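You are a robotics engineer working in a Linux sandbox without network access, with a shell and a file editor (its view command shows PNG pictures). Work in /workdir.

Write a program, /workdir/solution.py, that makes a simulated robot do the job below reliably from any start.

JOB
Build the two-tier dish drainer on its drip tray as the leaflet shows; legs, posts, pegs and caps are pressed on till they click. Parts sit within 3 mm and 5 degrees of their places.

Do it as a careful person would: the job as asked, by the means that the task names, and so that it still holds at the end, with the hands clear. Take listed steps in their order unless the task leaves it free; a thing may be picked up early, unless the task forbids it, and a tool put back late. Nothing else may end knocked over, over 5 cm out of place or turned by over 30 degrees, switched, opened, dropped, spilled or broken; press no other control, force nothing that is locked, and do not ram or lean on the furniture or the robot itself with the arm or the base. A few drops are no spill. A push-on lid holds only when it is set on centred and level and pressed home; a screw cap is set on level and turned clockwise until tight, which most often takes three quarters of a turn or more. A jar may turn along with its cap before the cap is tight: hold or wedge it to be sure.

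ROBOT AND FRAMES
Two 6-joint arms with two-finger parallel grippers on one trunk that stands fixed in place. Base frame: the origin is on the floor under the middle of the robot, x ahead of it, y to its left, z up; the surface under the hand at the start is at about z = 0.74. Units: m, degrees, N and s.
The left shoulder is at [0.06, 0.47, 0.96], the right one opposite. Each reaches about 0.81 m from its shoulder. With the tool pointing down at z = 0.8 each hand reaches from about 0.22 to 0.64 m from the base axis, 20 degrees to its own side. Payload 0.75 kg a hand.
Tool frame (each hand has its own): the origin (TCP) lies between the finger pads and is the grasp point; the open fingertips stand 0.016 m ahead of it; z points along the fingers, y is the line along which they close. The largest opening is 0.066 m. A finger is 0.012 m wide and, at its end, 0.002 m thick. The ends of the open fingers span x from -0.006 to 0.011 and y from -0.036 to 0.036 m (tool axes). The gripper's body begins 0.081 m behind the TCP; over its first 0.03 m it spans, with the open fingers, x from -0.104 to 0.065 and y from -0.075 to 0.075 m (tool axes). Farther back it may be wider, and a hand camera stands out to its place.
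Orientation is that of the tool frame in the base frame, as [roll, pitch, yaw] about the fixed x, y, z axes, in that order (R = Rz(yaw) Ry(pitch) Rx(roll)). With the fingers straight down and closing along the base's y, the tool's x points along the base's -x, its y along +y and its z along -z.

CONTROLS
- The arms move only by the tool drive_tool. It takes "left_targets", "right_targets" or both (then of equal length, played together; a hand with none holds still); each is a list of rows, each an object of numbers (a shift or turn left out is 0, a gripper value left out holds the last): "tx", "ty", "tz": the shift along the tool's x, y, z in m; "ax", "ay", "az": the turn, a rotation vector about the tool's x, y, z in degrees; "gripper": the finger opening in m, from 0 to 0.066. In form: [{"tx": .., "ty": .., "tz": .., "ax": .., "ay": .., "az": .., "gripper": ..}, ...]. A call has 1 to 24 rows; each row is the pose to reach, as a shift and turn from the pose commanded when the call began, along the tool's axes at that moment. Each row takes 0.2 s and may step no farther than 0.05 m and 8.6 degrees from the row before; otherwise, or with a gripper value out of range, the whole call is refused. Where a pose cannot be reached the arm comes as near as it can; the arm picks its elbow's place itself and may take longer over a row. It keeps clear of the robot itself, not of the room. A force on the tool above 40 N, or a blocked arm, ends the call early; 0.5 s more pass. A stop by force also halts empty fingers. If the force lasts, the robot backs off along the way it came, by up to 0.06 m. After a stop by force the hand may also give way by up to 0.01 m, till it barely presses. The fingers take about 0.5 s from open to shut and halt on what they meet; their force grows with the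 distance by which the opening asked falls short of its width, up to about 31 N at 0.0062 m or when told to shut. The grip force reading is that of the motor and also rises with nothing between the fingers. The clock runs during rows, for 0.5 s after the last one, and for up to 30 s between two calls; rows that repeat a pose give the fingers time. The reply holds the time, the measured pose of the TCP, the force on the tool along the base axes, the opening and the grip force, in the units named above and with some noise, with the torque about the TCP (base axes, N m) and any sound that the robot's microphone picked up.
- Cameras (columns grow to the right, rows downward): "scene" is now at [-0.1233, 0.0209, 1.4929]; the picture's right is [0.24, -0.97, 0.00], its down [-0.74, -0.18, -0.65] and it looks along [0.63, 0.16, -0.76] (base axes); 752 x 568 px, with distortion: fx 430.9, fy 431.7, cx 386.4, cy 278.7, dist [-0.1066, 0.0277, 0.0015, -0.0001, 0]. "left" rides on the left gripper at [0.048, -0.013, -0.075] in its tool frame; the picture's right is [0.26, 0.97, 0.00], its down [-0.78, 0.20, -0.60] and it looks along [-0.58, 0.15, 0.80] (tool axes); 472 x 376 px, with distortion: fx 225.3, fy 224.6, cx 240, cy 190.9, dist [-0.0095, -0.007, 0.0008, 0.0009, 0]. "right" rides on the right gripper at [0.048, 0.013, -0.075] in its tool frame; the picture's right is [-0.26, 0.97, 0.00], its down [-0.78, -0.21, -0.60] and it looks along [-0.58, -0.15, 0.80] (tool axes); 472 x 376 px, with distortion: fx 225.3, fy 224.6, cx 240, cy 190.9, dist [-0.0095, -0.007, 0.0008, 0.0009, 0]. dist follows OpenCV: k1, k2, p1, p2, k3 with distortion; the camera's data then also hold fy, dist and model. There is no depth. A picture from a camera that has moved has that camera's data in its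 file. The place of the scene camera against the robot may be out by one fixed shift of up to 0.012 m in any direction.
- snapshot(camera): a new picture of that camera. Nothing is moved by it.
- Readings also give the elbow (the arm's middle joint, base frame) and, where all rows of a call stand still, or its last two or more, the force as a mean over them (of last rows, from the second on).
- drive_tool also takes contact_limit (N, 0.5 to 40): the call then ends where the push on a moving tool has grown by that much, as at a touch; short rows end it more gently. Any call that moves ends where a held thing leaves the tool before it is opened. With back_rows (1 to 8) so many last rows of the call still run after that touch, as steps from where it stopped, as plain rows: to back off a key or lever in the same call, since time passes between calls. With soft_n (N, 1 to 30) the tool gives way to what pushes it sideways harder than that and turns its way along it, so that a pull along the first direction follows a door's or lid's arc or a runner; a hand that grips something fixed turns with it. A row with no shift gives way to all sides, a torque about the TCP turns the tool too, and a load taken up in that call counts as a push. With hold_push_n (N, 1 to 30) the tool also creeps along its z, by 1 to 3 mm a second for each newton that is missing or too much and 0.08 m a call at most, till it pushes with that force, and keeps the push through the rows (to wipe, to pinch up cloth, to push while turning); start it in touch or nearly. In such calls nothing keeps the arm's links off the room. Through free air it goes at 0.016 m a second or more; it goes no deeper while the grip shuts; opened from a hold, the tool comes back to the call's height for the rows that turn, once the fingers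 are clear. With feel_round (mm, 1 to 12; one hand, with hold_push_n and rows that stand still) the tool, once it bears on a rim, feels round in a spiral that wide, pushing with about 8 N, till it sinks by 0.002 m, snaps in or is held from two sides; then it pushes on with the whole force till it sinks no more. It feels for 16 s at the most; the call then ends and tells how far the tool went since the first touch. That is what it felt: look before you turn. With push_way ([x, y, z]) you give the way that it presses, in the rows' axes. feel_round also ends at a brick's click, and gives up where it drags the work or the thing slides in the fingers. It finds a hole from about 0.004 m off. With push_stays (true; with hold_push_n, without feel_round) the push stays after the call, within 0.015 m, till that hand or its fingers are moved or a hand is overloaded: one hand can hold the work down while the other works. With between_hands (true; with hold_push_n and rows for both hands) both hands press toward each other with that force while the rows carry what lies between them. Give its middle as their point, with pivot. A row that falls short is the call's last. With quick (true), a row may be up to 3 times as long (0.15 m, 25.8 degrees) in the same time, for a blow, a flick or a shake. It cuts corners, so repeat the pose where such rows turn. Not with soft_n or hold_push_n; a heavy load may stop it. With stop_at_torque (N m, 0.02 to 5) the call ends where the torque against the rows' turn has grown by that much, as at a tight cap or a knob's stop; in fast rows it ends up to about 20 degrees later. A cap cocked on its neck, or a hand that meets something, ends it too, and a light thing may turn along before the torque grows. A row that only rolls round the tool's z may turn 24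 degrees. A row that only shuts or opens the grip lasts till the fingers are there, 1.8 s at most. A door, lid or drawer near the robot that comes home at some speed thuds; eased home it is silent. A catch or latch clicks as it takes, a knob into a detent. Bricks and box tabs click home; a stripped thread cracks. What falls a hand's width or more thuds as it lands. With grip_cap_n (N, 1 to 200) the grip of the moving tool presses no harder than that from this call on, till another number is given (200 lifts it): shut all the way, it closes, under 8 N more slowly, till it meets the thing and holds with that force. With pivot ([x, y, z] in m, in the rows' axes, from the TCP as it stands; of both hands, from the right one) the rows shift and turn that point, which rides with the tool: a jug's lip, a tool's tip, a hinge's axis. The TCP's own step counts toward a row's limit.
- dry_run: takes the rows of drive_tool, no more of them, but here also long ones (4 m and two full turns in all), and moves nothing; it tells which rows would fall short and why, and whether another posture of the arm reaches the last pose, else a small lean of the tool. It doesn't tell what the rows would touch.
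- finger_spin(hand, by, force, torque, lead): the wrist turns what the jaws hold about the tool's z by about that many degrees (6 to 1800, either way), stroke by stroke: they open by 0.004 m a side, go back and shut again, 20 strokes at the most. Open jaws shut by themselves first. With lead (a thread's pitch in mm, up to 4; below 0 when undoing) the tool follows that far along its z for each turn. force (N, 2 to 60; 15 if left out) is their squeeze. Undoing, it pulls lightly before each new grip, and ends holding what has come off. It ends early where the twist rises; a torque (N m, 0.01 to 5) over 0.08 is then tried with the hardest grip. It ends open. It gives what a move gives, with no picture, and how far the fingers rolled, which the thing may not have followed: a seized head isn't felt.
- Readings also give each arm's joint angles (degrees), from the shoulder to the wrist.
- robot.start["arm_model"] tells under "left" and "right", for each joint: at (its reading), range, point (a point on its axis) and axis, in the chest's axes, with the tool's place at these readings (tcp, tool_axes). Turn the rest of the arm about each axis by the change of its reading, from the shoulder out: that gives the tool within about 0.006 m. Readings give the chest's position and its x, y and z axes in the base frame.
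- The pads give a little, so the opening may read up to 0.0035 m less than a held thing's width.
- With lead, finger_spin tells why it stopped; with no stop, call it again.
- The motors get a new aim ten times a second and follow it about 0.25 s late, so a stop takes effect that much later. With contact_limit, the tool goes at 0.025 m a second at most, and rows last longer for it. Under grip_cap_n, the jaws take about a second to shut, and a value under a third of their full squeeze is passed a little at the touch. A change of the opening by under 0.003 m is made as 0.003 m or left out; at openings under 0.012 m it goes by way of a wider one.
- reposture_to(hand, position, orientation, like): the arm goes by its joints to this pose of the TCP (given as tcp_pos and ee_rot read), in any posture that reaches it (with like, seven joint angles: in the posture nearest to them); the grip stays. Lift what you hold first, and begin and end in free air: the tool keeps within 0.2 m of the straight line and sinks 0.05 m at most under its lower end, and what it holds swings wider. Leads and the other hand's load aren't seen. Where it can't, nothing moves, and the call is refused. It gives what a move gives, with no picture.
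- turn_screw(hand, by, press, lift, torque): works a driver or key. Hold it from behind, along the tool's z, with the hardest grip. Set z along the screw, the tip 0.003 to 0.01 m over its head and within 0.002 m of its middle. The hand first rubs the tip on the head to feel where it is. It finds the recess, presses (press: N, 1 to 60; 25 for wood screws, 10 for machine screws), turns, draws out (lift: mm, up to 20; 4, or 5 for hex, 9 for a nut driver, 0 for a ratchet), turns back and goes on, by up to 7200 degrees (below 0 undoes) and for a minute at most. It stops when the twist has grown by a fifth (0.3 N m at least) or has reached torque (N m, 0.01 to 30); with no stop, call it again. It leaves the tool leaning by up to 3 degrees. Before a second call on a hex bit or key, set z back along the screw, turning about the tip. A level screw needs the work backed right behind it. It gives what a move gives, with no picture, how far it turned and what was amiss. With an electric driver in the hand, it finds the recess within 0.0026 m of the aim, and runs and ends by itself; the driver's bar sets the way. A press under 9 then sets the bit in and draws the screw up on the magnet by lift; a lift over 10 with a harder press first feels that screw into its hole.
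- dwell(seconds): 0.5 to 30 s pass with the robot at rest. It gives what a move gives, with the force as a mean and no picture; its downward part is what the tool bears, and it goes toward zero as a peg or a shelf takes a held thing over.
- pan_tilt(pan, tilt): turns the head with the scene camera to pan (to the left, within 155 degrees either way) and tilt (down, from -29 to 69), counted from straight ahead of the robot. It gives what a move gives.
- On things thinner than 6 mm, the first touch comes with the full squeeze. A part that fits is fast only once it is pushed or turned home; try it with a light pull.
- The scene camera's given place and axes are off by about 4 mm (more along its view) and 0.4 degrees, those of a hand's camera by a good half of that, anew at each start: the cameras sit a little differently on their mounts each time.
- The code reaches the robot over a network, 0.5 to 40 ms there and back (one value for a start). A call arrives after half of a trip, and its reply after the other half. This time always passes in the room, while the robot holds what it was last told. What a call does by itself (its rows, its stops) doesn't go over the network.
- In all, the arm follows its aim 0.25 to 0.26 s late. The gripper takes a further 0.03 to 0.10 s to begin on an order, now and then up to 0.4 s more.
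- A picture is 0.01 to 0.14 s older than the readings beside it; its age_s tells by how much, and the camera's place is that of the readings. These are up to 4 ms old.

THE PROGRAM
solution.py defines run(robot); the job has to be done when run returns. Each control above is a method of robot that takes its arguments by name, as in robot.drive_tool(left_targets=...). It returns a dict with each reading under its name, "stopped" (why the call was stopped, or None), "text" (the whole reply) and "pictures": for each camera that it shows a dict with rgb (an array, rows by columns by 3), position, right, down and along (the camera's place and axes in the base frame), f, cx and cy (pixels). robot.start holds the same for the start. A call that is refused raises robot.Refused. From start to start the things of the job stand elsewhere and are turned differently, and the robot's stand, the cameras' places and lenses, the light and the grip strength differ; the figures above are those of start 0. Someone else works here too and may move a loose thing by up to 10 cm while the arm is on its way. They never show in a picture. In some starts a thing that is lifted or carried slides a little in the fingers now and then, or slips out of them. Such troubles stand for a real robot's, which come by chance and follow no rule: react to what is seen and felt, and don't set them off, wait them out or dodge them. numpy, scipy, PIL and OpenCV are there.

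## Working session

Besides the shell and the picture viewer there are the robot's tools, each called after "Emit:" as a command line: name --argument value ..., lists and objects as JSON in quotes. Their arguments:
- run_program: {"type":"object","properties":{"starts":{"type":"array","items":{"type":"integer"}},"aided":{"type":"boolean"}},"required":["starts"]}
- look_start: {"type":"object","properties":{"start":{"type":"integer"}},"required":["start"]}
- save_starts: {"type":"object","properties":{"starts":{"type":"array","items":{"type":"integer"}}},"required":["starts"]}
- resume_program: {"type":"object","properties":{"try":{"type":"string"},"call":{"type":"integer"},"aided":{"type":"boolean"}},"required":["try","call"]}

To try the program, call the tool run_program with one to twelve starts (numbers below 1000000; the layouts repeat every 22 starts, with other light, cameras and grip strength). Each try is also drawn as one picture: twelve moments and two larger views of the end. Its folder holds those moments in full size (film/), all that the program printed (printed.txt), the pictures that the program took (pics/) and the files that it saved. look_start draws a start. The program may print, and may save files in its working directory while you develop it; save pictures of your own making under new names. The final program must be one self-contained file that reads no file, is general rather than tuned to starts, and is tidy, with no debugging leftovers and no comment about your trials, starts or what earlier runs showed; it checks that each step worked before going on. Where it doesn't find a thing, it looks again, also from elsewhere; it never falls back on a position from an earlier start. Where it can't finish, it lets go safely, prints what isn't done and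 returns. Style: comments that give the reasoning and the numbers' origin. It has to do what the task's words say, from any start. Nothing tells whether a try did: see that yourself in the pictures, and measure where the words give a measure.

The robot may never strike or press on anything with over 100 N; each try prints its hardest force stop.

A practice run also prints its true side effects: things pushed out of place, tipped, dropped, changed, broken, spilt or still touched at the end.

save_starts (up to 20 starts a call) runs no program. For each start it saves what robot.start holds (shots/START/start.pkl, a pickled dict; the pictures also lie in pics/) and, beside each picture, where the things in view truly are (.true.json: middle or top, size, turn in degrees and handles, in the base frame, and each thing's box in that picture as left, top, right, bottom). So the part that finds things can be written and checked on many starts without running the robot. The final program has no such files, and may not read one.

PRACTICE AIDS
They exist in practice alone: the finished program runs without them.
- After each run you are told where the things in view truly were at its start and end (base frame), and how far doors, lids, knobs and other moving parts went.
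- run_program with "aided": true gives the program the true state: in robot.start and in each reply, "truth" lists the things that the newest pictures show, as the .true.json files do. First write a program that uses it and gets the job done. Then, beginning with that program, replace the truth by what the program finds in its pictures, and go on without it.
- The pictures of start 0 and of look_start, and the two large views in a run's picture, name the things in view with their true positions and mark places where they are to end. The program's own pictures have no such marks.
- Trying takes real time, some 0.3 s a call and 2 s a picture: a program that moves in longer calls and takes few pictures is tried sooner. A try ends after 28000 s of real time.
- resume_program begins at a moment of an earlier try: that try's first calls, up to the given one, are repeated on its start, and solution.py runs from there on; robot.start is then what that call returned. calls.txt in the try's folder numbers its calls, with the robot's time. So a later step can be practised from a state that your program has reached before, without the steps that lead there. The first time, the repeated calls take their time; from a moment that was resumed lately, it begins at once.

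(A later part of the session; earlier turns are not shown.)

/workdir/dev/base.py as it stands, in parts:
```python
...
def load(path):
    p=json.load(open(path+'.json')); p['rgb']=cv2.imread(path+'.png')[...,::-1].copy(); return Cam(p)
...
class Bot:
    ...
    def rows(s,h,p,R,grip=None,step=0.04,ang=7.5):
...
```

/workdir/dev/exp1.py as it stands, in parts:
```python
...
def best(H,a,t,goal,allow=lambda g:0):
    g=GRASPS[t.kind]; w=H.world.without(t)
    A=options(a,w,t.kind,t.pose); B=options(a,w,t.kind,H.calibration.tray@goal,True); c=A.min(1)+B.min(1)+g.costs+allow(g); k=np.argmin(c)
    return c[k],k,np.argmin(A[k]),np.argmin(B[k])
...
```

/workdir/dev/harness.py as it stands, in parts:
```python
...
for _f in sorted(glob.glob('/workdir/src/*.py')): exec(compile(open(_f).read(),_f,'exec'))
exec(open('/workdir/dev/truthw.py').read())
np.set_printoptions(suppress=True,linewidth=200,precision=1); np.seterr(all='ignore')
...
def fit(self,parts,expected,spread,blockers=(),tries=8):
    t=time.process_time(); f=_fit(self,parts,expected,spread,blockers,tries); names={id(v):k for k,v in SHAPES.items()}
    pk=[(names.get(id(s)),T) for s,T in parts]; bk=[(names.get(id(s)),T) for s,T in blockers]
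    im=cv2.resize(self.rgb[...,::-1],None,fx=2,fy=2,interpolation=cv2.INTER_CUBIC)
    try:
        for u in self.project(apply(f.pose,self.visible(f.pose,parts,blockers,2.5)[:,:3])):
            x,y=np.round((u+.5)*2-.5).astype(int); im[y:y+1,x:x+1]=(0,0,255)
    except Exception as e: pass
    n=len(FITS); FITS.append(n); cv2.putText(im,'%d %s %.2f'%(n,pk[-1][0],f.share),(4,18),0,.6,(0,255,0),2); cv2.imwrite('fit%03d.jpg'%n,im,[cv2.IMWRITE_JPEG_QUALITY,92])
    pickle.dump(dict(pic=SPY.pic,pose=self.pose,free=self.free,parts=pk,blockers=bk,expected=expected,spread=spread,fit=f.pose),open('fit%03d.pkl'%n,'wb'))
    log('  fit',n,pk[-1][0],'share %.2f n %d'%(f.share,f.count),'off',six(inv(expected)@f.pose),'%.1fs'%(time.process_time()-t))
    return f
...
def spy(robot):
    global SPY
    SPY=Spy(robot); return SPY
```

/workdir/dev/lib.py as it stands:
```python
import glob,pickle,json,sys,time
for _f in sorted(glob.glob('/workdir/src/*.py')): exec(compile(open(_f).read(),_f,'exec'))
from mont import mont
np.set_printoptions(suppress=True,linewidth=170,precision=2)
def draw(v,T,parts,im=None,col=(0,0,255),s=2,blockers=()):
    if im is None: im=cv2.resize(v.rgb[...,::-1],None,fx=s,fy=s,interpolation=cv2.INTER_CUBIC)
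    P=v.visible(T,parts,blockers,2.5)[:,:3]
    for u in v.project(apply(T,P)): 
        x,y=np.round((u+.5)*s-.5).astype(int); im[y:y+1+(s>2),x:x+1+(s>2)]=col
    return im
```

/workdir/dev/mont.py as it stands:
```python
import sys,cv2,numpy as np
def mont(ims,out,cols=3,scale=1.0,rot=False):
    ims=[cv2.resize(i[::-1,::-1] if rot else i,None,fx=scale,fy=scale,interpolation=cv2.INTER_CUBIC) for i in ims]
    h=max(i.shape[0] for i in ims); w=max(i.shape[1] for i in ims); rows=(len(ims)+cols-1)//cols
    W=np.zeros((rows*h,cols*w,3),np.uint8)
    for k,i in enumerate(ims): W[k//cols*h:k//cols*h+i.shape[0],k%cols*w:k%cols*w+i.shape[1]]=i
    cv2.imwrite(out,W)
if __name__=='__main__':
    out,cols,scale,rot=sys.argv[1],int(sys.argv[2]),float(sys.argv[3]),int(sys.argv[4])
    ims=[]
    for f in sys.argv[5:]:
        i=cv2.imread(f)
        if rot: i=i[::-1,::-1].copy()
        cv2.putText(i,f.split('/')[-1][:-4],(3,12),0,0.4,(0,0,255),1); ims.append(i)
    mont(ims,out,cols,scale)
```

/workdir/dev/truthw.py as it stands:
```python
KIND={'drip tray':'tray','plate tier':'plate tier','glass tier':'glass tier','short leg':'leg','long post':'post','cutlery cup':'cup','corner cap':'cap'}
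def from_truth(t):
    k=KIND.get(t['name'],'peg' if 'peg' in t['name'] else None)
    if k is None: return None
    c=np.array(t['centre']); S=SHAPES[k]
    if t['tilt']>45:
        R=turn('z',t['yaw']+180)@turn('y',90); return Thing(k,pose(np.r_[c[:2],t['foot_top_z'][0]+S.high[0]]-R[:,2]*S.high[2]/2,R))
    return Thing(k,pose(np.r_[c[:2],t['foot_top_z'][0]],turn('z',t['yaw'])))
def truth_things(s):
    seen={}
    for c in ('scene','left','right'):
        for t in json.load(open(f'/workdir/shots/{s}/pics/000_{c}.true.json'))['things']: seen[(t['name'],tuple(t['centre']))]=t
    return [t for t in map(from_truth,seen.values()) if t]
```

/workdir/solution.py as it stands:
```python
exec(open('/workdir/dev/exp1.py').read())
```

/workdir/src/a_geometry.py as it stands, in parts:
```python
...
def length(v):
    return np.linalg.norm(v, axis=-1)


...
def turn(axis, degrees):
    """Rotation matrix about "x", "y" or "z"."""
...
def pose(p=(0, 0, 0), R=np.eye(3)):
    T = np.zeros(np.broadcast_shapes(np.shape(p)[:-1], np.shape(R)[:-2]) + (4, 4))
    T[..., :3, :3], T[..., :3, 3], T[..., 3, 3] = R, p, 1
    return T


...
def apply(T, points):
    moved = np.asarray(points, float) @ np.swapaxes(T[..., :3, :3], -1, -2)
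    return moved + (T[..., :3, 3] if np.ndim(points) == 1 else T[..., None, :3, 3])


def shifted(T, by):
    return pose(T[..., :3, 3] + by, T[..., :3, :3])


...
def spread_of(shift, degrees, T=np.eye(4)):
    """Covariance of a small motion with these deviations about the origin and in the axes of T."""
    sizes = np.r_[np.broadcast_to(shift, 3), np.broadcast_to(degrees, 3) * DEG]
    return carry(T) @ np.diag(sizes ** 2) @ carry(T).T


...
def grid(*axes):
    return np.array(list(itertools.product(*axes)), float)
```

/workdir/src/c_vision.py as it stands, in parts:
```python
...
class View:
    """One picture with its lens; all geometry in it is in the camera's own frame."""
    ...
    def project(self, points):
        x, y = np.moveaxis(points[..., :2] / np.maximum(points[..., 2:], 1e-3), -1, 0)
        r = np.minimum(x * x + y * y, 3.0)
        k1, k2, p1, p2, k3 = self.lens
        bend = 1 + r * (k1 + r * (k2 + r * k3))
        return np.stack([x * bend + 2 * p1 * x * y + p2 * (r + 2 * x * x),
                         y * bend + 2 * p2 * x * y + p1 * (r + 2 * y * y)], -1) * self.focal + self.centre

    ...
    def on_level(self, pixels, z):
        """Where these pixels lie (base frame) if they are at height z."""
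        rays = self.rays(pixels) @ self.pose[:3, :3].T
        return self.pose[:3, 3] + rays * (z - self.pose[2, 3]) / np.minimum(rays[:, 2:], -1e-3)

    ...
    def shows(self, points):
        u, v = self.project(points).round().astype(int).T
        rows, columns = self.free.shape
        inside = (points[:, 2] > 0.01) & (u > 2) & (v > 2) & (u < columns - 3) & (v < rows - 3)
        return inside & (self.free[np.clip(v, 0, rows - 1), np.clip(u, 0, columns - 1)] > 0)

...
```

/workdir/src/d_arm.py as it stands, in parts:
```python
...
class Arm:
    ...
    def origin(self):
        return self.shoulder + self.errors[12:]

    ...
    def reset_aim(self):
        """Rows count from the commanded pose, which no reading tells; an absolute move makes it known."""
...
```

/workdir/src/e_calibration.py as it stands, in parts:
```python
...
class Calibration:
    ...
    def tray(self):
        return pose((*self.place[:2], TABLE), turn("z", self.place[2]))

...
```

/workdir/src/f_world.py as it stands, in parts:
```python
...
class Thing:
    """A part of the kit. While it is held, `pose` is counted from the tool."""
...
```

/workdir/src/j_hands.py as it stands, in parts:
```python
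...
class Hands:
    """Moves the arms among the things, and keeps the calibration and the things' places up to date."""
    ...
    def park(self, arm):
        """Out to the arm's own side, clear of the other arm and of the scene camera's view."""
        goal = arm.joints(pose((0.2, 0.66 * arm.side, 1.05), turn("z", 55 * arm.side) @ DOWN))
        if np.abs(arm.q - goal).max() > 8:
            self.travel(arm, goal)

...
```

View /tmp/m.png

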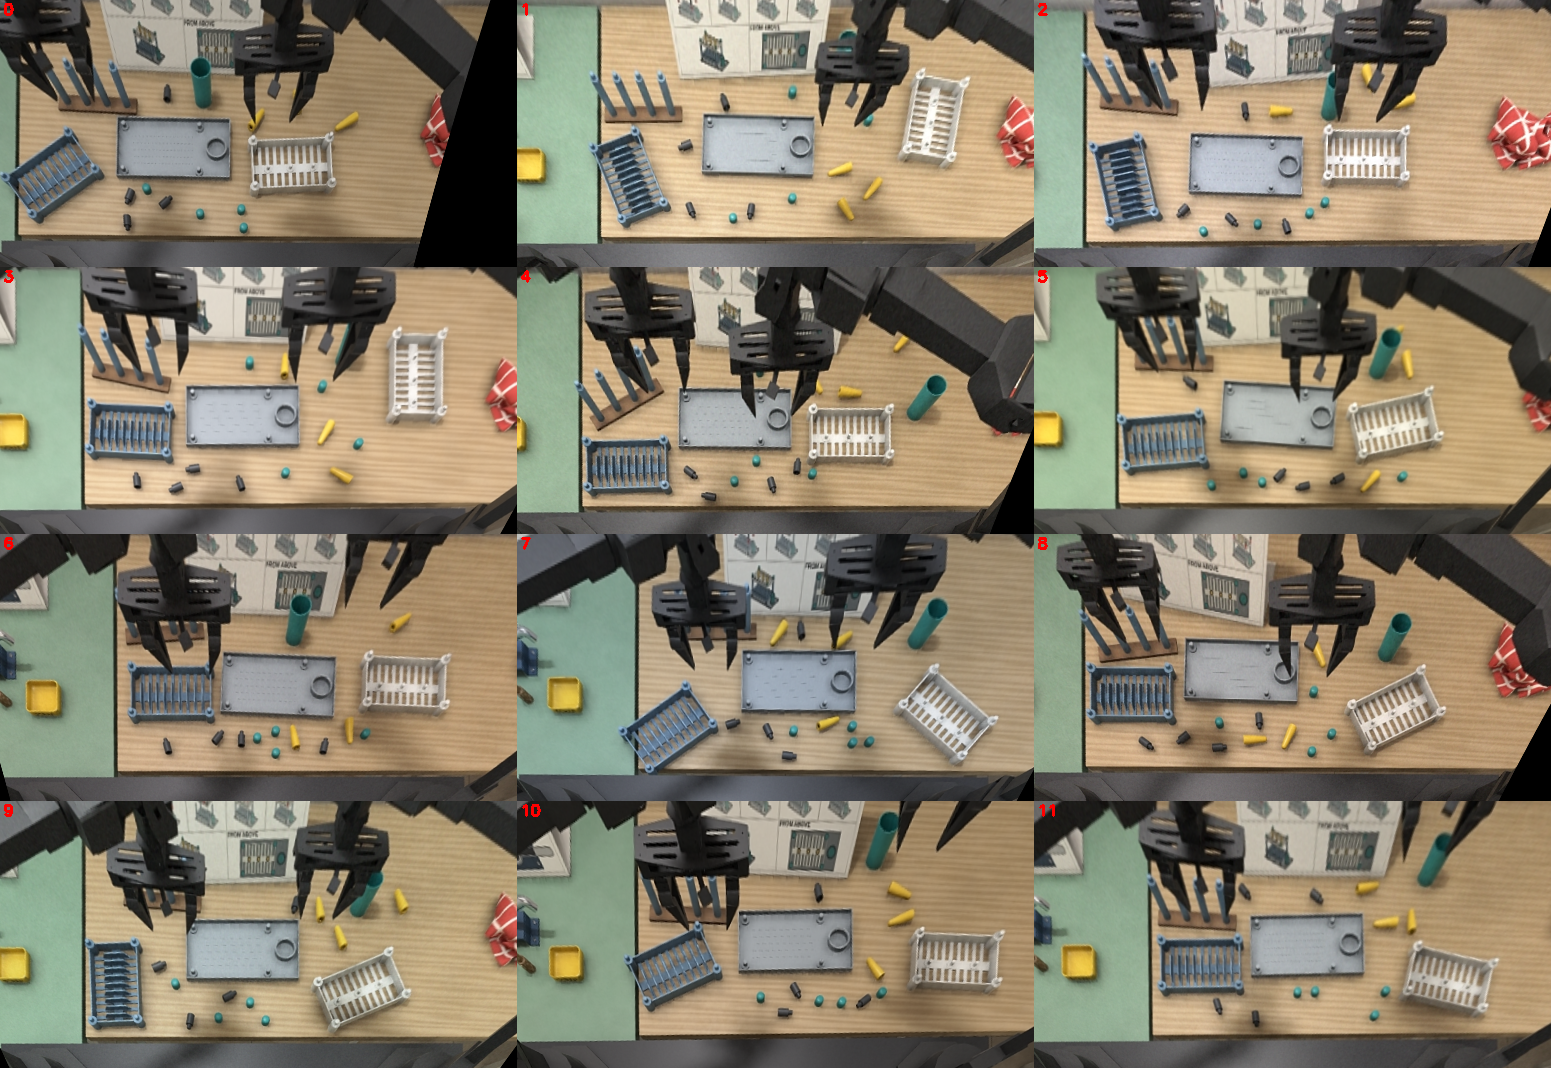

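```bash
cd /workdir; ls runs/015_start4 | grep -v "^fit" ; cat > dev/exp3.py <<'E'
exec(open('/workdir/dev/harness.py').read())
def run(robot):
    r=spy(robot); H=Hands(r); H.built=[]
    for a in H.arms: a.reset_aim(); H.park(a)
    p=r.snapshot(camera='scene')['pictures']['scene']; pickle.dump(dict(pic=p,truth=r.truth,start={k:v for k,v in robot.start.items() if k!='pictures'}),open('scene.pkl','wb'))
    r.pan_tilt(pan=150,tilt=-20)
E
echo "exec(open('/workdir/dev/exp3.py').read())" > solution.py
```

```text
calls.txt
film
film.png
log.txt
moves.pkl
pics
printed.txt
solution.py
```

Emit:
run_program --starts '[22,23,24,25,26,27,28,29,30,31,32]' --aided true

```text
start 22: the program ran to its end; ended at 12 s after 6 calls; force stops 0; side effects: none; picture: runs/016_start22/film.png
truly, at the start (base frame, m): drip tray middle [0.491, 0.179, 0.751], turned -91.0 degrees; cutlery cup middle [0.644, 0.094, 0.783], turned 125.0 degrees; plate tier middle [0.403, 0.526, 0.761], turned 126.0 degrees; glass tier middle [0.441, -0.164, 0.761], turned -87.0 degrees; short leg middle [0.656, 0.199, 0.75], turned 177.0 degrees; long post middle [0.628, 0.491, 0.801], turned -92.0 degrees; corner cap middle [0.3, 0.1, 0.751], turned 44.0 degrees; short leg middle [0.335, 0.199, 0.75], turned 133.0 degrees; long post middle [0.626, 0.433, 0.801], turned -92.0 degrees; corner cap middle [0.372, 0.257, 0.751], turned -95.0 degrees; short leg middle [0.271, 0.313, 0.75], turned 4.0 degrees; long post middle [0.623, 0.375, 0.801], turned -92.0 degrees; corner cap middle [0.314, -0.02, 0.751], turned -174.0 degrees; short leg middle [0.347, 0.308, 0.75], turned -21.0 degrees; long post middle [0.621, 0.317, 0.801], turned -92.0 degrees; corner cap middle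 [0.26, -0.027, 0.751], turned -169.0 degrees
truly, at the end (base frame, m): drip tray middle [0.491, 0.179, 0.751], turned -91.0 degrees; plate tier middle [0.403, 0.526, 0.761], turned 126.0 degrees; long post middle [0.628, 0.491, 0.801], turned -92.0 degrees; long post middle [0.626, 0.433, 0.801], turned -92.0 degrees; corner cap middle [0.372, 0.257, 0.751], turned -95.0 degrees; long post middle [0.623, 0.375, 0.801], turned -92.0 degrees; short leg middle [0.347, 0.308, 0.75], turned -21.0 degrees; long post middle [0.621, 0.317, 0.801], turned -92.0 degrees; scrap tray middle [0.445, 0.845, 0.751], turned -90.0 degrees; checked tea towel middle [0.529, -0.66, 0.76], its own corners [[0.527, -0.557, 0.755], [0.482, -0.698, 0.741], [0.47, -0.731, 0.767], [0.602, -0.625, 0.741]], 25% lying open

start 23: the program ran to its end; ended at 13 s after 6 calls; force stops 0; side effects: none; picture: runs/016_start23/film.png
truly, at the start (base frame, m): drip tray middle [0.507, -0.033, 0.751], turned -92.0 degrees; cutlery cup middle [0.729, -0.276, 0.783], turned 9.0 degrees; plate tier middle [0.406, 0.343, 0.761], turned 22.0 degrees; glass tier middle [0.58, -0.55, 0.761], turned -10.0 degrees; short leg middle [0.31, -0.01, 0.75], turned -10.0 degrees; long post middle [0.604, 0.396, 0.801], turned -89.0 degrees; corner cap middle [0.351, -0.134, 0.751], turned 37.0 degrees; short leg middle [0.64, 0.067, 0.75], turned -161.0 degrees; long post middle [0.605, 0.338, 0.801], turned -89.0 degrees; corner cap middle [0.586, -0.363, 0.751], turned -35.0 degrees; short leg middle [0.313, 0.166, 0.75], turned 22.0 degrees; long post middle [0.606, 0.28, 0.801], turned -89.0 degrees; corner cap middle [0.668, -0.136, 0.751], turned -166.0 degrees; short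 leg middle [0.506, 0.184, 0.75], turned -68.0 degrees; long post middle [0.606, 0.222, 0.801], turned -89.0 degrees; corner cap middle [0.292, 0.042, 0.751], turned 72.0 degrees
truly, at the end (base frame, m): drip tray middle [0.507, -0.033, 0.751], turned -92.0 degrees; cutlery cup middle [0.729, -0.276, 0.783], turned 9.0 degrees; plate tier middle [0.406, 0.343, 0.761], turned 22.0 degrees; glass tier middle [0.58, -0.55, 0.761], turned -10.0 degrees; short leg middle [0.31, -0.01, 0.75], turned -10.0 degrees; corner cap middle [0.351, -0.134, 0.751], turned 37.0 degrees; short leg middle [0.64, 0.067, 0.75], turned -161.0 degrees; long post middle [0.605, 0.338, 0.801], turned -89.0 degrees; short leg middle [0.313, 0.166, 0.75], turned 22.0 degrees; long post middle [0.606, 0.28, 0.801], turned -89.0 degrees; short leg middle [0.506, 0.184, 0.75], turned -68.0 degrees; long post middle [0.606, 0.222, 0.801], turned -89.0 degrees; corner cap middle [0.292, 0.042, 0.751], turned 72.0 degrees; scrap tray middle [0.445, 0.645, 0.751], turned -90.0 degrees

start 24: the program ran to its end; ended at 13 s after 6 calls; force stops 0; side effects: none; picture: runs/016_start24/film.png
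truly, at the start (base frame, m): drip tray middle [0.458, 0.064, 0.751], turned -92.0 degrees; cutlery cup middle [0.623, -0.184, 0.783], turned -49.0 degrees; plate tier middle [0.405, 0.412, 0.761], turned 12.0 degrees; glass tier middle [0.477, -0.282, 0.761], turned -91.0 degrees; short leg middle [0.616, 0.065, 0.75], turned 6.0 degrees; long post middle [0.656, 0.467, 0.801], turned -96.0 degrees; corner cap middle [0.264, 0.189, 0.751], turned -162.0 degrees; short leg middle [0.323, 0.251, 0.75], turned -43.0 degrees; long post middle [0.651, 0.409, 0.801], turned -96.0 degrees; corner cap middle [0.317, -0.121, 0.751], turned -169.0 degrees; short leg middle [0.279, -0.052, 0.75], turned -163.0 degrees; long post middle [0.645, 0.351, 0.801], turned -96.0 degrees; corner cap middle [0.348, -0.167, 0.751], turned -80.0 degrees; short leg middle [0.295, 0.105, 0.75], turned 44.0 degrees; long post middle [0.639, 0.294, 0.801], turned -96.0 degrees; corner cap middle [0.285, 0.031, 0.751], turned -131.0 degrees
truly, at the end (base frame, m): drip tray middle [0.458, 0.064, 0.751], turned -92.0 degrees; plate tier middle [0.405, 0.412, 0.761], turned 12.0 degrees; glass tier middle [0.477, -0.282, 0.761], turned -91.0 degrees; short leg middle [0.616, 0.065, 0.75], turned 6.0 degrees; corner cap middle [0.264, 0.189, 0.751], turned -162.0 degrees; short leg middle [0.323, 0.251, 0.75], turned -43.0 degrees; long post middle [0.651, 0.409, 0.801], turned -96.0 degrees; corner cap middle [0.317, -0.121, 0.751], turned -169.0 degrees; short leg middle [0.279, -0.052, 0.75], turned -163.0 degrees; long post middle [0.645, 0.351, 0.801], turned -96.0 degrees; corner cap middle [0.348, -0.167, 0.751], turned -80.0 degrees; short leg middle [0.295, 0.105, 0.75], turned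 44.0 degrees; long post middle [0.639, 0.294, 0.801], turned -96.0 degrees; corner cap middle [0.285, 0.031, 0.751], turned -131.0 degrees; scrap tray middle [0.445, 0.745, 0.751], turned -90.0 degrees; checked tea towel middle [0.529, -0.76, 0.76], its own corners [[0.526, -0.657, 0.755], [0.482, -0.798, 0.741], [0.469, -0.831, 0.767], [0.602, -0.725, 0.741]], 25% lying open

start 25: the program ran to its end; ended at 13 s after 6 calls; force stops 0; side effects: none; picture: runs/016_start25/film.png
truly, at the start (base frame, m): drip tray middle [0.49, -0.03, 0.751], turned -90.0 degrees; cutlery cup middle [0.661, -0.331, 0.783], turned 60.0 degrees; plate tier middle [0.442, 0.294, 0.761], turned -93.0 degrees; glass tier middle [0.599, -0.536, 0.761], turned -1.0 degrees; short leg middle [0.337, 0.117, 0.75], turned -81.0 degrees; long post middle [0.63, 0.382, 0.801], turned -102.0 degrees; corner cap middle [0.648, -0.052, 0.751], turned -34.0 degrees; short leg middle [0.28, 0.167, 0.75], turned -66.0 degrees; long post middle [0.618, 0.325, 0.801], turned -102.0 degrees; corner cap middle [0.41, -0.37, 0.751], turned 146.0 degrees; short leg middle [0.296, -0.022, 0.75], turned -161.0 degrees; long post middle [0.605, 0.268, 0.801], turned -102.0 degrees; corner cap middle [0.325, -0.155, 0.751], turned -109.0 degrees; short leg middle [0.305, 0.28, 0.75], turned -175.0 degrees; long post middle [0.593, 0.212, 0.801], turned -102.0 degrees; corner cap middle [0.578, -0.265, 0.751], turned 180.0 degrees
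truly, at the end (base frame, m): drip tray middle [0.49, -0.03, 0.751], turned -90.0 degrees; plate tier middle [0.442, 0.294, 0.761], turned -93.0 degrees; glass tier middle [0.599, -0.536, 0.761], turned -1.0 degrees; short leg middle [0.337, 0.117, 0.75], turned -81.0 degrees; long post middle [0.63, 0.382, 0.801], turned -102.0 degrees; short leg middle [0.28, 0.167, 0.75], turned -66.0 degrees; long post middle [0.618, 0.325, 0.801], turned -102.0 degrees; short leg middle [0.296, -0.022, 0.75], turned -161.0 degrees; long post middle [0.605, 0.268, 0.801], turned -102.0 degrees; short leg middle [0.305, 0.28, 0.75], turned -175.0 degrees; long post middle [0.593, 0.212, 0.801], turned -102.0 degrees; drying peg middle [0.641, -0.155, 0.75], turned -3.0 degrees; worn tap cartridge middle [0.438, 0.76, 0.777], turned -90.0 degrees; scrap tray middle [0.445, 0.645, 0.751], turned -90.0 degrees

start 26: the program ran to its end; ended at 13 s after 6 calls; force stops 0; side effects: none; picture: runs/016_start26/film.png
truly, at the start (base frame, m): drip tray middle [0.491, 0.034, 0.751], turned -91.0 degrees; cutlery cup middle [0.52, -0.505, 0.783], turned -85.0 degrees; plate tier middle [0.349, 0.346, 0.761], turned -89.0 degrees; glass tier middle [0.44, -0.302, 0.761], turned -90.0 degrees; short leg middle [0.332, 0.162, 0.75], turned 52.0 degrees; long post middle [0.495, 0.428, 0.801], turned -59.0 degrees; corner cap middle [0.637, -0.041, 0.751], turned 50.0 degrees; short leg middle [0.264, 0.112, 0.75], turned -101.0 degrees; long post middle [0.525, 0.379, 0.801], turned -59.0 degrees; corner cap middle [0.309, 0.036, 0.751], turned -60.0 degrees; short leg middle [0.354, -0.15, 0.75], turned 174.0 degrees; long post middle [0.555, 0.329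, 0.801], turned -59.0 degrees; corner cap middle [0.368, -0.029, 0.751], turned -168.0 degrees; short leg middle [0.295, -0.075, 0.75], turned 16.0 degrees; long post middle [0.585, 0.279, 0.801], turned -59.0 degrees; corner cap middle [0.33, -0.194, 0.751], turned -148.0 degrees
truly, at the end (base frame, m): drip tray middle [0.491, 0.034, 0.751], turned -91.0 degrees; cutlery cup middle [0.52, -0.505, 0.783], turned -85.0 degrees; plate tier middle [0.349, 0.346, 0.761], turned -89.0 degrees; short leg middle [0.332, 0.162, 0.75], turned 52.0 degrees; long post middle [0.525, 0.379, 0.801], turned -59.0 degrees; corner cap middle [0.309, 0.036, 0.751], turned -60.0 degrees; long post middle [0.555, 0.329, 0.801], turned -59.0 degrees; corner cap middle [0.368, -0.029, 0.751], turned -168.0 degrees; long post middle [0.585, 0.279, 0.801], turned -59.0 degrees; scrap tray middle [0.445, 0.695, 0.751], turned -90.0 degrees

start 27: the program ran to its end; ended at 13 s after 6 calls; force stops 0; side effects: none; picture: runs/016_start27/film.png
truly, at the start (base frame, m): drip tray middle [0.491, -0.033, 0.751], turned -94.0 degrees; cutlery cup middle [0.629, -0.325, 0.783], turned 170.0 degrees; plate tier middle [0.407, 0.298, 0.761], turned -85.0 degrees; glass tier middle [0.455, -0.367, 0.761], turned -77.0 degrees; short leg middle [0.585, 0.226, 0.75], turned -122.0 degrees; long post middle [0.651, 0.361, 0.801], turned -91.0 degrees; corner cap middle [0.324, 0.07, 0.751], turned -169.0 degrees; short leg middle [0.304, -0.204, 0.75], turned -62.0 degrees; long post middle [0.65, 0.303, 0.801], turned -91.0 degrees; corner cap middle [0.314, -0.396, 0.751], turned -145.0 degrees; short leg middle [0.283, -0.102, 0.75], turned -76.0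 degrees; long post middle [0.649, 0.245, 0.801], turned -91.0 degrees; corner cap middle [0.296, 0.015, 0.751], turned 67.0 degrees; short leg middle [0.318, -0.039, 0.75], turned 138.0 degrees; long post middle [0.648, 0.187, 0.801], turned -91.0 degrees; corner cap middle [0.287, 0.163, 0.751], turned 36.0 degrees
truly, at the end (base frame, m): drip tray middle [0.491, -0.033, 0.751], turned -94.0 degrees; plate tier middle [0.407, 0.298, 0.761], turned -85.0 degrees; glass tier middle [0.455, -0.367, 0.761], turned -77.0 degrees; short leg middle [0.585, 0.226, 0.75], turned -122.0 degrees; long post middle [0.651, 0.361, 0.801], turned -91.0 degrees; corner cap middle [0.324, 0.07, 0.751], turned -169.0 degrees; short leg middle [0.304, -0.204, 0.75], turned -62.0 degrees; long post middle [0.65, 0.303, 0.801], turned -91.0 degrees; short leg middle [0.283, -0.102, 0.75], turned -76.0 degrees; long post middle [0.649, 0.245, 0.801], turned -91.0 degrees; corner cap middle [0.296, 0.015, 0.751], turned 67.0 degrees; short leg middle [0.318, -0.039, 0.75], turned 138.0 degrees; long post middle [0.648, 0.187, 0.801], turned -91.0 degrees; corner cap middle [0.287, 0.163, 0.751], turned 36.0 degrees; worn tap cartridge middle [0.438, 0.76, 0.777], turned -90.0 degrees; scrap tray middle [0.445, 0.645, 0.751], turned -90.0 degrees

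start 28: the program ran to its end; ended at 13 s after 6 calls; force stops 0; side effects: none; picture: runs/016_start28/film.png
truly, at the start (base frame, m): drip tray middle [0.484, -0.135, 0.751], turned -92.0 degrees; cutlery cup middle [0.633, -0.183, 0.783], turned 112.0 degrees; plate tier middle [0.457, 0.174, 0.761], turned -90.0 degrees; glass tier middle [0.483, -0.499, 0.761], turned -92.0 degrees; short leg middle [0.308, 0.19, 0.75], turned -166.0 degrees; long post middle [0.634, 0.284, 0.801], turned -86.0 degrees; corner cap middle [0.344, -0.391, 0.751], turned -142.0 degrees; short leg middle [0.334, 0.04, 0.75], turned 142.0 degrees; long post middle [0.639, 0.226, 0.801], turned -86.0 degrees; corner cap middle [0.351, -0.127, 0.751], turned -95.0 degrees; short leg middle [0.33, -0.027, 0.75], turned 179.0 degrees; long post middle [0.643, 0.168, 0.801], turned -86.0 degrees; corner cap middle [0.288, -0.128, 0.751], turned 152.0 degrees; short leg middle [0.309, -0.27, 0.75], turned 167.0 degrees; long post middle [0.648, 0.11, 0.801], turned -86.0 degrees; corner cap middle [0.332, -0.073, 0.751], turned -94.0 degrees
truly, at the end (base frame, m): drip tray middle [0.484, -0.135, 0.751], turned -92.0 degrees; cutlery cup middle [0.633, -0.183, 0.783], turned 112.0 degrees; plate tier middle [0.457, 0.174, 0.761], turned -90.0 degrees; glass tier middle [0.483, -0.499, 0.761], turned -92.0 degrees; short leg middle [0.308, 0.19, 0.75], turned -166.0 degrees; long post middle [0.634, 0.284, 0.801], turned -86.0 degrees; short leg middle [0.334, 0.04, 0.75], turned 142.0 degrees; long post middle [0.639, 0.226, 0.801], turned -86.0 degrees; short leg middle [0.33, -0.027, 0.75], turned 179.0 degrees; long post middle [0.643, 0.168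, 0.801], turned -86.0 degrees; long post middle [0.648, 0.11, 0.801], turned -86.0 degrees; scrap tray middle [0.445, 0.545, 0.751], turned -90.0 degrees

start 29: the program ran to its end; ended at 10 s after 6 calls; force stops 0; side effects: none; picture: runs/016_start29/film.png
truly, at the start (base frame, m): drip tray middle [0.49, -0.13, 0.751], turned -90.0 degrees; cutlery cup middle [0.62, -0.477, 0.783], turned 87.0 degrees; plate tier middle [0.344, 0.243, 0.761], turned 126.0 degrees; glass tier middle [0.391, -0.55, 0.761], turned -131.0 degrees; short leg middle [0.641, -0.136, 0.75], turned -171.0 degrees; long post middle [0.639, 0.194, 0.801], turned -89.0 degrees; corner cap middle [0.363, -0.287, 0.751], turned 13.0 degrees; short leg middle [0.368, 0.059, 0.75], turned 108.0 degrees; long post middle [0.64, 0.136, 0.801], turned -89.0 degrees; corner cap middle [0.319, -0.337, 0.751], turned -39.0 degrees; short leg middle [0.276, -0.105, 0.75], turned 84.0 degrees; long post middle [0.641, 0.078, 0.801], turned -89.0 degrees; corner cap middle [0.348, -0.117, 0.751], turned 91.0 degrees; short leg middle [0.344, -0.045, 0.75], turned 26.0 degrees; long post middle [0.641, 0.02, 0.801], turned -89.0 degrees; corner cap middle [0.315, -0.289, 0.751], turned -63.0 degrees
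truly, at the end (base frame, m): glass tier middle [0.391, -0.55, 0.761], turned -131.0 degrees; worn tap cartridge middle [0.438, 0.66, 0.777], turned -90.0 degrees; scrap tray middle [0.445, 0.545, 0.751], turned -90.0 degrees; new tap cartridge middle [0.443, 0.855, 0.777], turned -90.0 degrees

start 30: the program ran to its end; ended at 13 s after 6 calls; force stops 0; side effects: none; picture: runs/016_start30/film.png
truly, at the start (base frame, m): drip tray middle [0.513, 0.076, 0.751], turned -91.0 degrees; cutlery cup middle [0.576, -0.351, 0.783], turned -180.0 degrees; plate tier middle [0.44, 0.392, 0.761], turned -90.0 degrees; glass tier middle [0.396, -0.369, 0.761], turned 117.0 degrees; short leg middle [0.368, 0.024, 0.75], turned 4.0 degrees; long post middle [0.568, 0.467, 0.801], turned -83.0 degrees; corner cap middle [0.334, -0.189, 0.751], turned 3.0 degrees; short leg middle [0.3, 0.352, 0.75], turned 54.0 degrees; long post middle [0.575, 0.41, 0.801], turned -83.0 degrees; corner cap middle [0.282, -0.13, 0.751], turned 94.0 degrees; short leg middle [0.292, 0.139, 0.75], turned 94.0 degrees; long post middle [0.582, 0.352, 0.801], turned -83.0 degrees; corner cap middle [0.456, -0.135, 0.751], turned 147.0 degrees; short leg middle [0.317, 0.248, 0.75], turned -51.0 degrees; long post middle [0.589, 0.294, 0.801], turned -83.0 degrees; corner cap middle [0.365, 0.141, 0.751], turned -125.0 degrees
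truly, at the end (base frame, m): drip tray middle [0.513, 0.076, 0.751], turned -91.0 degrees; plate tier middle [0.44, 0.392, 0.761], turned -90.0 degrees; glass tier middle [0.396, -0.369, 0.761], turned 117.0 degrees; short leg middle [0.368, 0.024, 0.75], turned 4.0 degrees; long post middle [0.568, 0.467, 0.801], turned -83.0 degrees; short leg middle [0.3, 0.352, 0.75], turned 54.0 degrees; long post middle [0.575, 0.41, 0.801], turned -83.0 degrees; long post middle [0.582, 0.352, 0.801], turned -83.0 degrees; short leg middle [0.317, 0.248, 0.75], turned -51.0 degrees; long post middle [0.589, 0.294, 0.801], turned -83.0 degrees; corner cap middle [0.365, 0.141, 0.751], turned -125.0 degrees; scrap tray middle [0.445, 0.745, 0.751], turned -90.0 degrees; checked tea towel middle [0.529, -0.76, 0.76], its own corners [[0.526, -0.657, 0.755], [0.482, -0.798, 0.741], [0.469, -0.831, 0.767], [0.602, -0.725, 0.741]], 25% lying open

start 31: the program ran to its end; ended at 13 s after 6 calls; force stops 0; side effects: none; picture: runs/016_start31/film.png
truly, at the start (base frame, m): drip tray middle [0.49, -0.03, 0.751], turned -90.0 degrees; cutlery cup middle [0.621, -0.375, 0.783], turned -43.0 degrees; plate tier middle [0.386, 0.341, 0.761], turned 2.0 degrees; glass tier middle [0.368, -0.373, 0.761], turned -67.0 degrees; short leg middle [0.622, -0.185, 0.75], turned -15.0 degrees; long post middle [0.649, 0.294, 0.801], turned -95.0 degrees; corner cap middle [0.392, 0.168, 0.751], turned 156.0 degrees; short leg middle [0.357, 0.007, 0.75], turned 119.0 degrees; long post middle [0.644, 0.236, 0.801], turned -95.0 degrees; corner cap middle [0.284, -0.098, 0.751], turned 166.0 degrees; short leg middle [0.28, 0.125, 0.75], turned -10.0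 degrees; long post middle [0.638, 0.179, 0.801], turned -95.0 degrees; corner cap middle [0.337, -0.052, 0.751], turned -7.0 degrees; short leg middle [0.444, 0.215, 0.75], turned 114.0 degrees; long post middle [0.633, 0.121, 0.801], turned -95.0 degrees; corner cap middle [0.293, 0.041, 0.751], turned 27.0 degrees
truly, at the end (base frame, m): drip tray middle [0.49, -0.03, 0.751], turned -90.0 degrees; plate tier middle [0.386, 0.341, 0.761], turned 2.0 degrees; glass tier middle [0.368, -0.373, 0.761], turned -67.0 degrees; long post middle [0.649, 0.294, 0.801], turned -95.0 degrees; corner cap middle [0.392, 0.168, 0.751], turned 156.0 degrees; short leg middle [0.357, 0.007, 0.75], turned 119.0 degrees; long post middle [0.644, 0.236, 0.801], turned -95.0 degrees; short leg middle [0.28, 0.125, 0.75], turned -10.0 degrees; long post middle [0.638, 0.179, 0.801], turned -95.0 degrees; corner cap middle [0.337, -0.052, 0.751], turned -7.0 degrees; short leg middle [0.444, 0.215, 0.75], turned 114.0 degrees; long post middle [0.633, 0.121, 0.801], turned -95.0 degrees; corner cap middle [0.293, 0.041, 0.751], turned 27.0 degrees; drying peg middle [0.638, -0.495, 0.75], turned 17.0 degrees; scrap tray middle [0.445, 0.645, 0.751], turned -90.0 degrees

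start 32: the program ran to its end; ended at 13 s after 6 calls; force stops 0; side effects: none; picture: runs/016_start32/film.png
truly, at the start (base frame, m): drip tray middle [0.502, -0.124, 0.751], turned -90.0 degrees; cutlery cup middle [0.741, -0.359, 0.783], turned -137.0 degrees; plate tier middle [0.426, 0.228, 0.761], turned 114.0 degrees; glass tier middle [0.433, -0.579, 0.761], turned 87.0 degrees; short leg middle [0.358, -0.128, 0.75], turned 29.0 degrees; long post middle [0.596, 0.275, 0.801], turned -93.0 degrees; corner cap middle [0.329, -0.194, 0.751], turned -108.0 degrees; short leg middle [0.646, -0.193, 0.75], turned -169.0 degrees; long post middle [0.593, 0.217, 0.801], turned -93.0 degrees; corner cap middle [0.324, -0.259, 0.751], turned 136.0 degrees; short leg middle [0.296, -0.095, 0.75], turned 88.0 degrees; long post middle [0.59, 0.159, 0.801], turned -93.0 degrees; corner cap middle [0.342, -0.023, 0.751], turned -56.0 degrees; short leg middle [0.324, -0.32, 0.75], turned -53.0 degrees; long post middle [0.586, 0.101, 0.801], turned -93.0 degrees; corner cap middle [0.351, -0.375, 0.751], turned -150.0 degrees
truly, at the end (base frame, m): drip tray middle [0.502, -0.124, 0.751], turned -90.0 degrees; cutlery cup middle [0.741, -0.359, 0.783], turned -137.0 degrees; plate tier middle [0.426, 0.228, 0.761], turned 114.0 degrees; glass tier middle [0.433, -0.579, 0.761], turned 87.0 degrees; short leg middle [0.358, -0.128, 0.75], turned 29.0 degrees; long post middle [0.596, 0.275, 0.801], turned -93.0 degrees; corner cap middle [0.329, -0.194, 0.751], turned -108.0 degrees; long post middle [0.593, 0.217, 0.801], turned -93.0 degrees; short leg middle [0.296, -0.095, 0.75], turned 88.0 degrees; long post middle [0.59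, 0.159, 0.801], turned -93.0 degrees; corner cap middle [0.342, -0.023, 0.751], turned -56.0 degrees; long post middle [0.586, 0.101, 0.801], turned -93.0 degrees; scrap tray middle [0.445, 0.545, 0.751], turned -90.0 degrees
```

```bash
cd /workdir/dev; cat > t13.py <<'E'
from lib import *
exec(open('truthw.py').read())
np.set_printoptions(precision=2,floatmode='fixed',sign=' ')
plot=np.full((700,1400,3),255,np.uint8); col={'tray':(128,128,128),'plate tier':(255,0,0),'glass tier':(200,0,200),'leg':(0,0,0),'post':(255,180,0),'cup':(0,140,0),'cap':(0,220,0),'all':(0,150,255)}
ims=[]
for s in range(22,33):
    d=pickle.load(open(f'../runs/016_start{s}/scene.pkl','rb')); v=View(d['pic']); th=[t for t in map(from_truth,d['truth']) if t]; tray=th[0]
    f=v.fit([(tray.shape,np.eye(4))],inv(v.pose)@tray.pose,spread_of(.008,.5,inv(tray.pose)@v.pose)); v.pose=tray.pose@inv(f.pose)
    g=grid(np.arange(.26,.66,.003),np.arange(-.7,.35,.003)); P=np.c_[g,np.full(len(g),TABLE)]; P=apply(inv(v.pose),P); u=v.project(P[v.shows(P)]).round().astype(int)
    px=v.rgb[u[:,1],u[:,0]].astype(float); warm=px[(px[:,0]>px[:,1])&(px[:,1]>px[:,2]*1.12)]; wood=np.median(warm,0); print(s,'share %.2f'%f.share,wood,end=' | ')
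    def dots(px,c):
        L=np.log((px+12.)/(wood+12)); a=L[:,0]-L[:,1]; b=L[:,2]-L[:,1]; l=L[:,1]
        for x,y in ((450+a*250,300-b*250),(1150+l*250,300-b*250)): plot[np.clip(y,0,699).astype(int),np.clip(x,0,1399).astype(int)]=c
    dots(px[::6],col['all'])
    for t in th:
        m=np.zeros(v.free.shape,np.uint8)
        for piece in t.shape.pieces: cv2.fillConvexPoly(m,cv2.convexHull(v.project(apply(inv(v.pose)@t.pose,piece)).round().astype(np.int32)),1)
        m=cv2.erode(m,np.ones((3,3),np.uint8)); p=v.rgb[m>0].astype(float); dots(p[::max(1,len(p)//150)],col[t.kind])
    if s in(22,29): ims.append(cv2.resize(v.rgb[60:400,100:700,::-1],None,fx=7/6,fy=7/6))
for x in(450,1150):
    for k in np.arange(-1.5,1.01,.25): cv2.putText(plot,'%g'%k,(int(x+k*250)-8,690),0,.35,0); cv2.putText(plot,'%g'%k,(x+200,int(300-k*250)),0,.35,0)
cv2.imwrite('/tmp/m.png',np.vstack([plot,np.hstack(ims)]))
E
python3 t13.py
```

```text
22 share 0.71 [ 208.00  178.00  145.00] | 23 share 0.72 [ 203.00  175.00  141.00] | 24 share 0.72 [ 184.00  159.00  123.00] | 25 share 0.68 [ 167.00  143.00  107.00] | 26 share 0.73 [ 175.00  154.00  124.00] | 27 share 0.69 [ 192.00  156.00  117.00] | 28 share 0.68 [ 179.00  149.00  110.00] | 29 share 0.72 [ 176.00  149.00  108.00] | 30 share 0.70 [ 195.00  162.00  128.00] | 31 share 0.68 [ 181.00  161.00  128.00] | 32 share 0.72 [ 204.00  172.00  135.00] | 
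```

View /tmp/m.png

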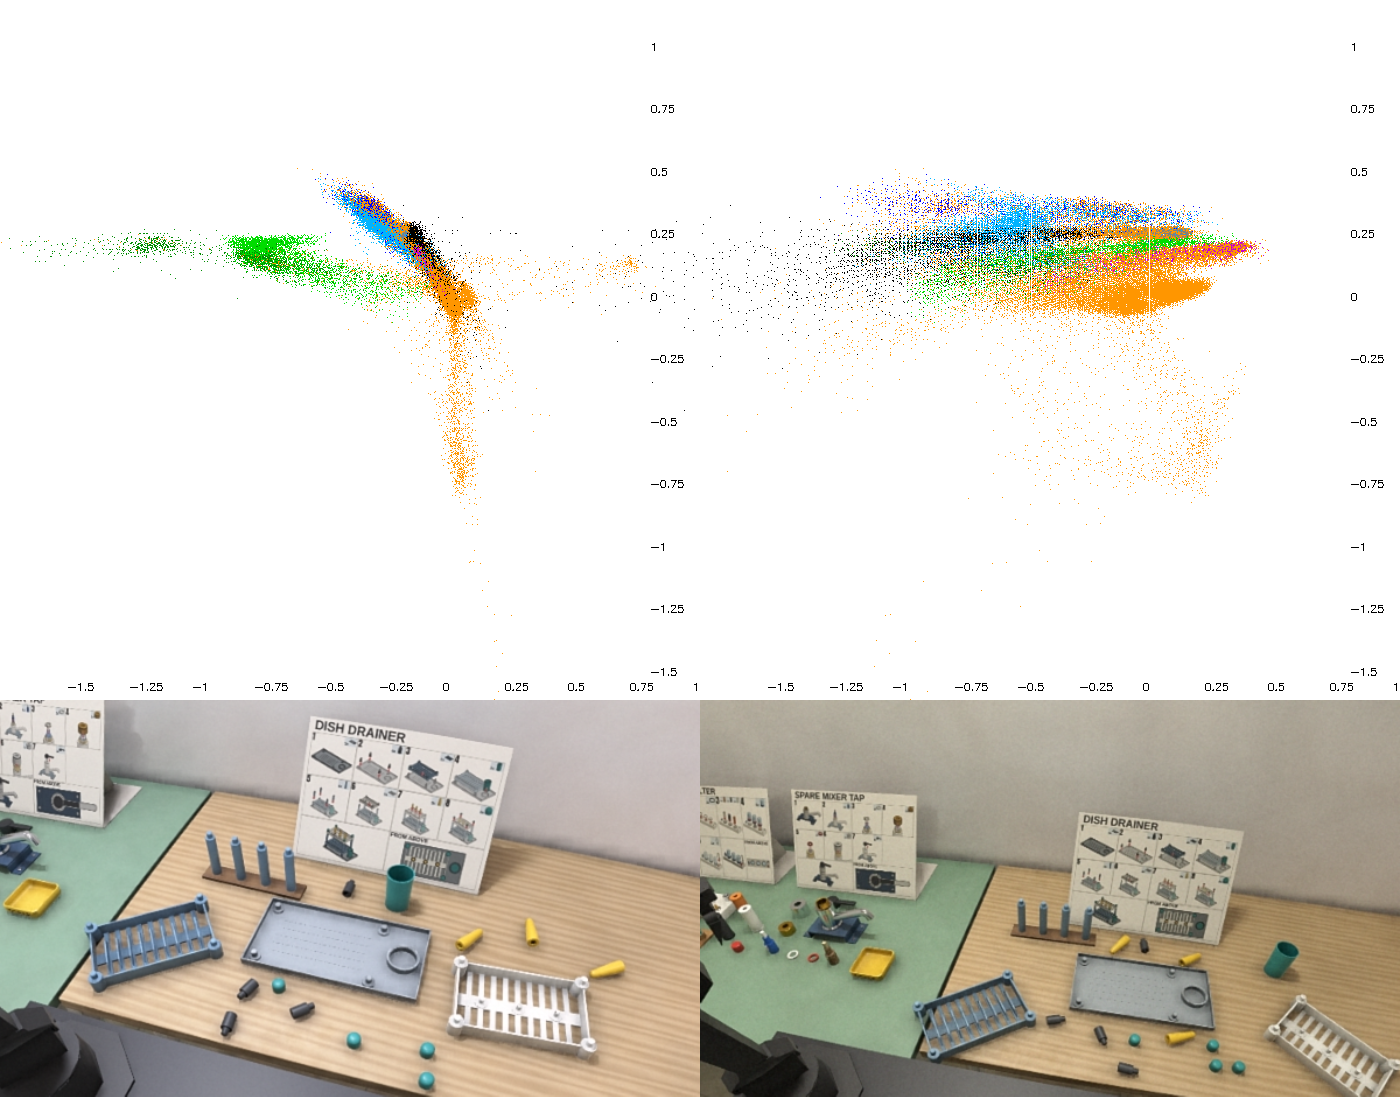

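```bash
cd /workdir; cat > src/h_search.py <<'E'
# ---------------------------------------------------------------- finding things by colour

BOARD = 8 * MM   # the posts come standing on a board this thick
DIP = {"peg": 4.2, "cup": -2.4}   # degrees by which a tapered part's axis sinks when it lies


def ramp(x, zero, one):
    return np.clip((x - zero) / (one - zero), 0, 1)


def colours(view):
    """How much each pixel looks like each kind of thing (0 to 1).

    Colours count as logarithms of ratios to the wooden table's, which takes out the camera's
    cast and the light's strength. Against it, greys are at -0.15 in red and +0.2 in blue.
    """
    rgb = cv2.GaussianBlur(view.rgb.astype(np.float32), (0, 0), 0.5) + 12
    r, g, b = np.moveaxis(rgb, 2, 0)
    warm = (r > 1.05 * g) & (r < 1.35 * g) & (b < 0.88 * g) & (b > 0.6 * g) & (g > 80)
    ratio = np.log(rgb / (np.median(rgb[warm], 0) if warm.mean() > 0.02 else np.float32([198, 171, 136])))
    red, light, blue = ratio[..., 0] - ratio[..., 1], ratio[..., 1], ratio[..., 2] - ratio[..., 1]
    teal, bluish = ramp(red + blue, -0.2, -0.5), ramp(red, -0.19, -0.27) * ramp(blue, 0.17, 0.25)
    grey = ramp(blue, 0.06, 0.15) * ramp(red, -0.32, -0.22) * ramp(red, 0.15, 0.0)
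    warm = ramp(np.abs(blue), 0.13, 0.08) * ramp(red, -0.12, -0.07) * ramp(red, 0.4, 0.3)
    paint = {"peg": ramp(blue, -0.15, -0.42) * ramp(red, 0.35, 0.2), "cap": teal, "post": bluish * (1 - teal),
             "leg": ramp(light, -0.15, -0.6) * np.maximum(grey, ramp(light, -0.8, -1.1)) * (1 - teal),
             "tray": grey, "glass tier": grey * ramp(light, -0.5, -0.1),
             "wood": warm * ramp(light, -1.3, -1.0), "bare": warm * ramp(light, -0.45, -0.3) * ramp(red, 0.16, 0.1),
             "green": ramp(np.abs(red + 0.4), 0.2, 0.15) * ramp(blue, 0.22, 0.17) * ramp(light, -0.8, -0.6)}
    paint["cup"], paint["plate tier"] = paint["cap"], paint["post"]
    for kind in ("plate tier", "glass tier"):   # the table shows between the slats
        paint[kind] = cv2.morphologyEx(paint[kind], cv2.MORPH_CLOSE, np.ones((7, 7), np.uint8))
    return paint


def is_round(kind):
    return not len(SHAPES[kind].boxes)


def at_rest(kind, R, floor=TABLE):
    """The pose with this orientation that stands on the floor, with its middle over the origin."""
    shape = SHAPES[kind]
    middle = R @ (shape.low + shape.high) / 2
    return pose((-middle[0], -middle[1], floor - (shape.corners @ R[2]).min()), R)


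def rests(kind, step):
    """The orientations in which a part can come to rest, with yaws `step` degrees apart."""
    if not is_round(kind):
        return list(turn("z", np.arange(0, 180, step)))
    lying = turn("z", np.arange(0, 360, step)) @ turn("y", 90 + DIP.get(kind, 0))
    return [np.eye(3)] + list(lying) + [turn("x", 180)] * (kind == "cup")


def silhouette(view, thing, margin=0):
    """(window of the picture, share of each pixel in it that the thing covers); drawn three times as fine."""
    T = inv(view.pose) @ thing.pose
    pieces = [view.project(apply(T, piece)) for piece in
              (thing.shape.pieces if is_round(thing.kind) else [thing.shape.corners])]
    size = view.free.shape[::-1]
    low = np.clip(np.vstack(pieces).min(0) - margin - 1, 0, np.subtract(size, 1)).astype(int)
    high = np.clip(np.vstack(pieces).max(0) + margin + 2, low + 1, size).astype(int)
    fine = np.zeros(3 * (high - low)[::-1], np.uint8)
    for piece in pieces:
        cv2.fillConvexPoly(fine, cv2.convexHull(np.clip(3 * (piece - low) + 1, -9000, 9000).round().astype(np.int32)), 255)
    cover = cv2.resize(fine, tuple(high - low), interpolation=cv2.INTER_AREA).astype(np.float32) / 255
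    return np.s_[low[1]:high[1], low[0]:high[0]], cover


def covered(view, things, margin):
    """The pixels that these things may cover."""
    mask = np.zeros(view.free.shape, np.uint8)
    for thing in things:
        if apply(inv(view.pose), thing.middle)[2] > 0.02:
            window, cover = silhouette(view, thing)
            mask[window] |= cover > 0.3
    return cv2.dilate(mask, np.ones((2 * margin + 1,) * 2, np.uint8)) > 0


def stencil(view, thing):
    """Weights that give the mean inside a thing's outline less the mean on a band round it."""
    band = max(2, int(view.focal[0] * 6 * MM / length(thing.middle - view.pose[:3, 3])))
    window, inside = silhouette(view, thing, band + 1)
    ring = cv2.dilate(inside, np.ones((2 * band + 1,) * 2, np.uint8)) - inside
    return window, inside / max(inside.sum(), 1), ring / max(ring.sum(), 1)


def candidates(view, paint, kind, floor_at, step=15, most=14):
    """[(score, thing)]: for each patch of this colour, the resting part whose outline fits it best."""
    shape, found = SHAPES[kind], []
    pixels_per_m = view.focal[0] / max(1.3 * (view.pose[2, 3] - TABLE), 0.1)
    width, reach = pixels_per_m * 2 * shape.high[1], int(pixels_per_m * 0.3 * (shape.high - shape.low).max()) + 3
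    blurred = cv2.GaussianBlur(paint, (0, 0), width / 3)
    v, u = np.nonzero((blurred > 0.2) & (blurred == cv2.dilate(blurred, np.ones((int(width) | 1,) * 2, np.uint8))))
    peaks = np.c_[u, v][np.argsort(-blurred[v, u])]
    padded = cv2.copyMakeBorder(paint, *[reach] * 4, cv2.BORDER_CONSTANT, value=0.3)

    def put(R, pixel, floor):
        T = at_rest(kind, R, floor)
        return Thing(kind, shifted(T, view.on_level(pixel, Thing(kind, T).middle[2])[0] * (1, 1, 0)))

    def matched(R, pixel, floor):
        (rows, columns), inside, ring = stencil(view, put(R, pixel, floor))
        scores = cv2.matchTemplate(padded[rows.start:rows.stop + 2 * reach, columns.start:columns.stop + 2 * reach],
                                   inside - ring, cv2.TM_CCORR)
        _, score, _, where = cv2.minMaxLoc(scores)
        return score, put(R, pixel + where - reach, floor)

    for peak in peaks:
        floors = floor_at(peak)
        for floor in floors if len(found) < 3 * most else ():
            found.append(max((matched(R, peak, floor + BOARD * (kind == "post" and R[2, 2] > 0.9))
                              for R in rests(kind, step)), key=lambda m: m[0]))
    return sorted(found, key=lambda m: -m[0])[:most]
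E
cat > dev/t14.py <<'E'
from lib import *
exec(open('truthw.py').read())
np.seterr(all='ignore')
def scene(s):
    d=pickle.load(open(glob.glob(f'../runs/*_start{s}/scene.pkl')[-1],'rb')); v=View(d['pic']); th=[t for t in map(from_truth,d['truth']) if t]; tray=th[0]
    f=v.fit([(tray.shape,np.eye(4))],inv(v.pose)@tray.pose,spread_of(.008,.5,inv(tray.pose)@v.pose)); v.pose=tray.pose@inv(f.pose)
    return v,th
if __name__=='__main__':
  ims=[]
  for s in (22,27):
    v,th=scene(s); c=colours(v)
    for ks in (('post','cap','peg'),('leg','glass tier','tray'),('green','bare','wood')): ims.append((np.dstack([c[k] for k in ks])*255).astype(np.uint8)[70:400,30:750])
  mont([ims[i] for i in (0,3,1,4,2,5)],'/tmp/m.png',2)
E
cd dev; python3 t14.py
```

```text
(no output)
```

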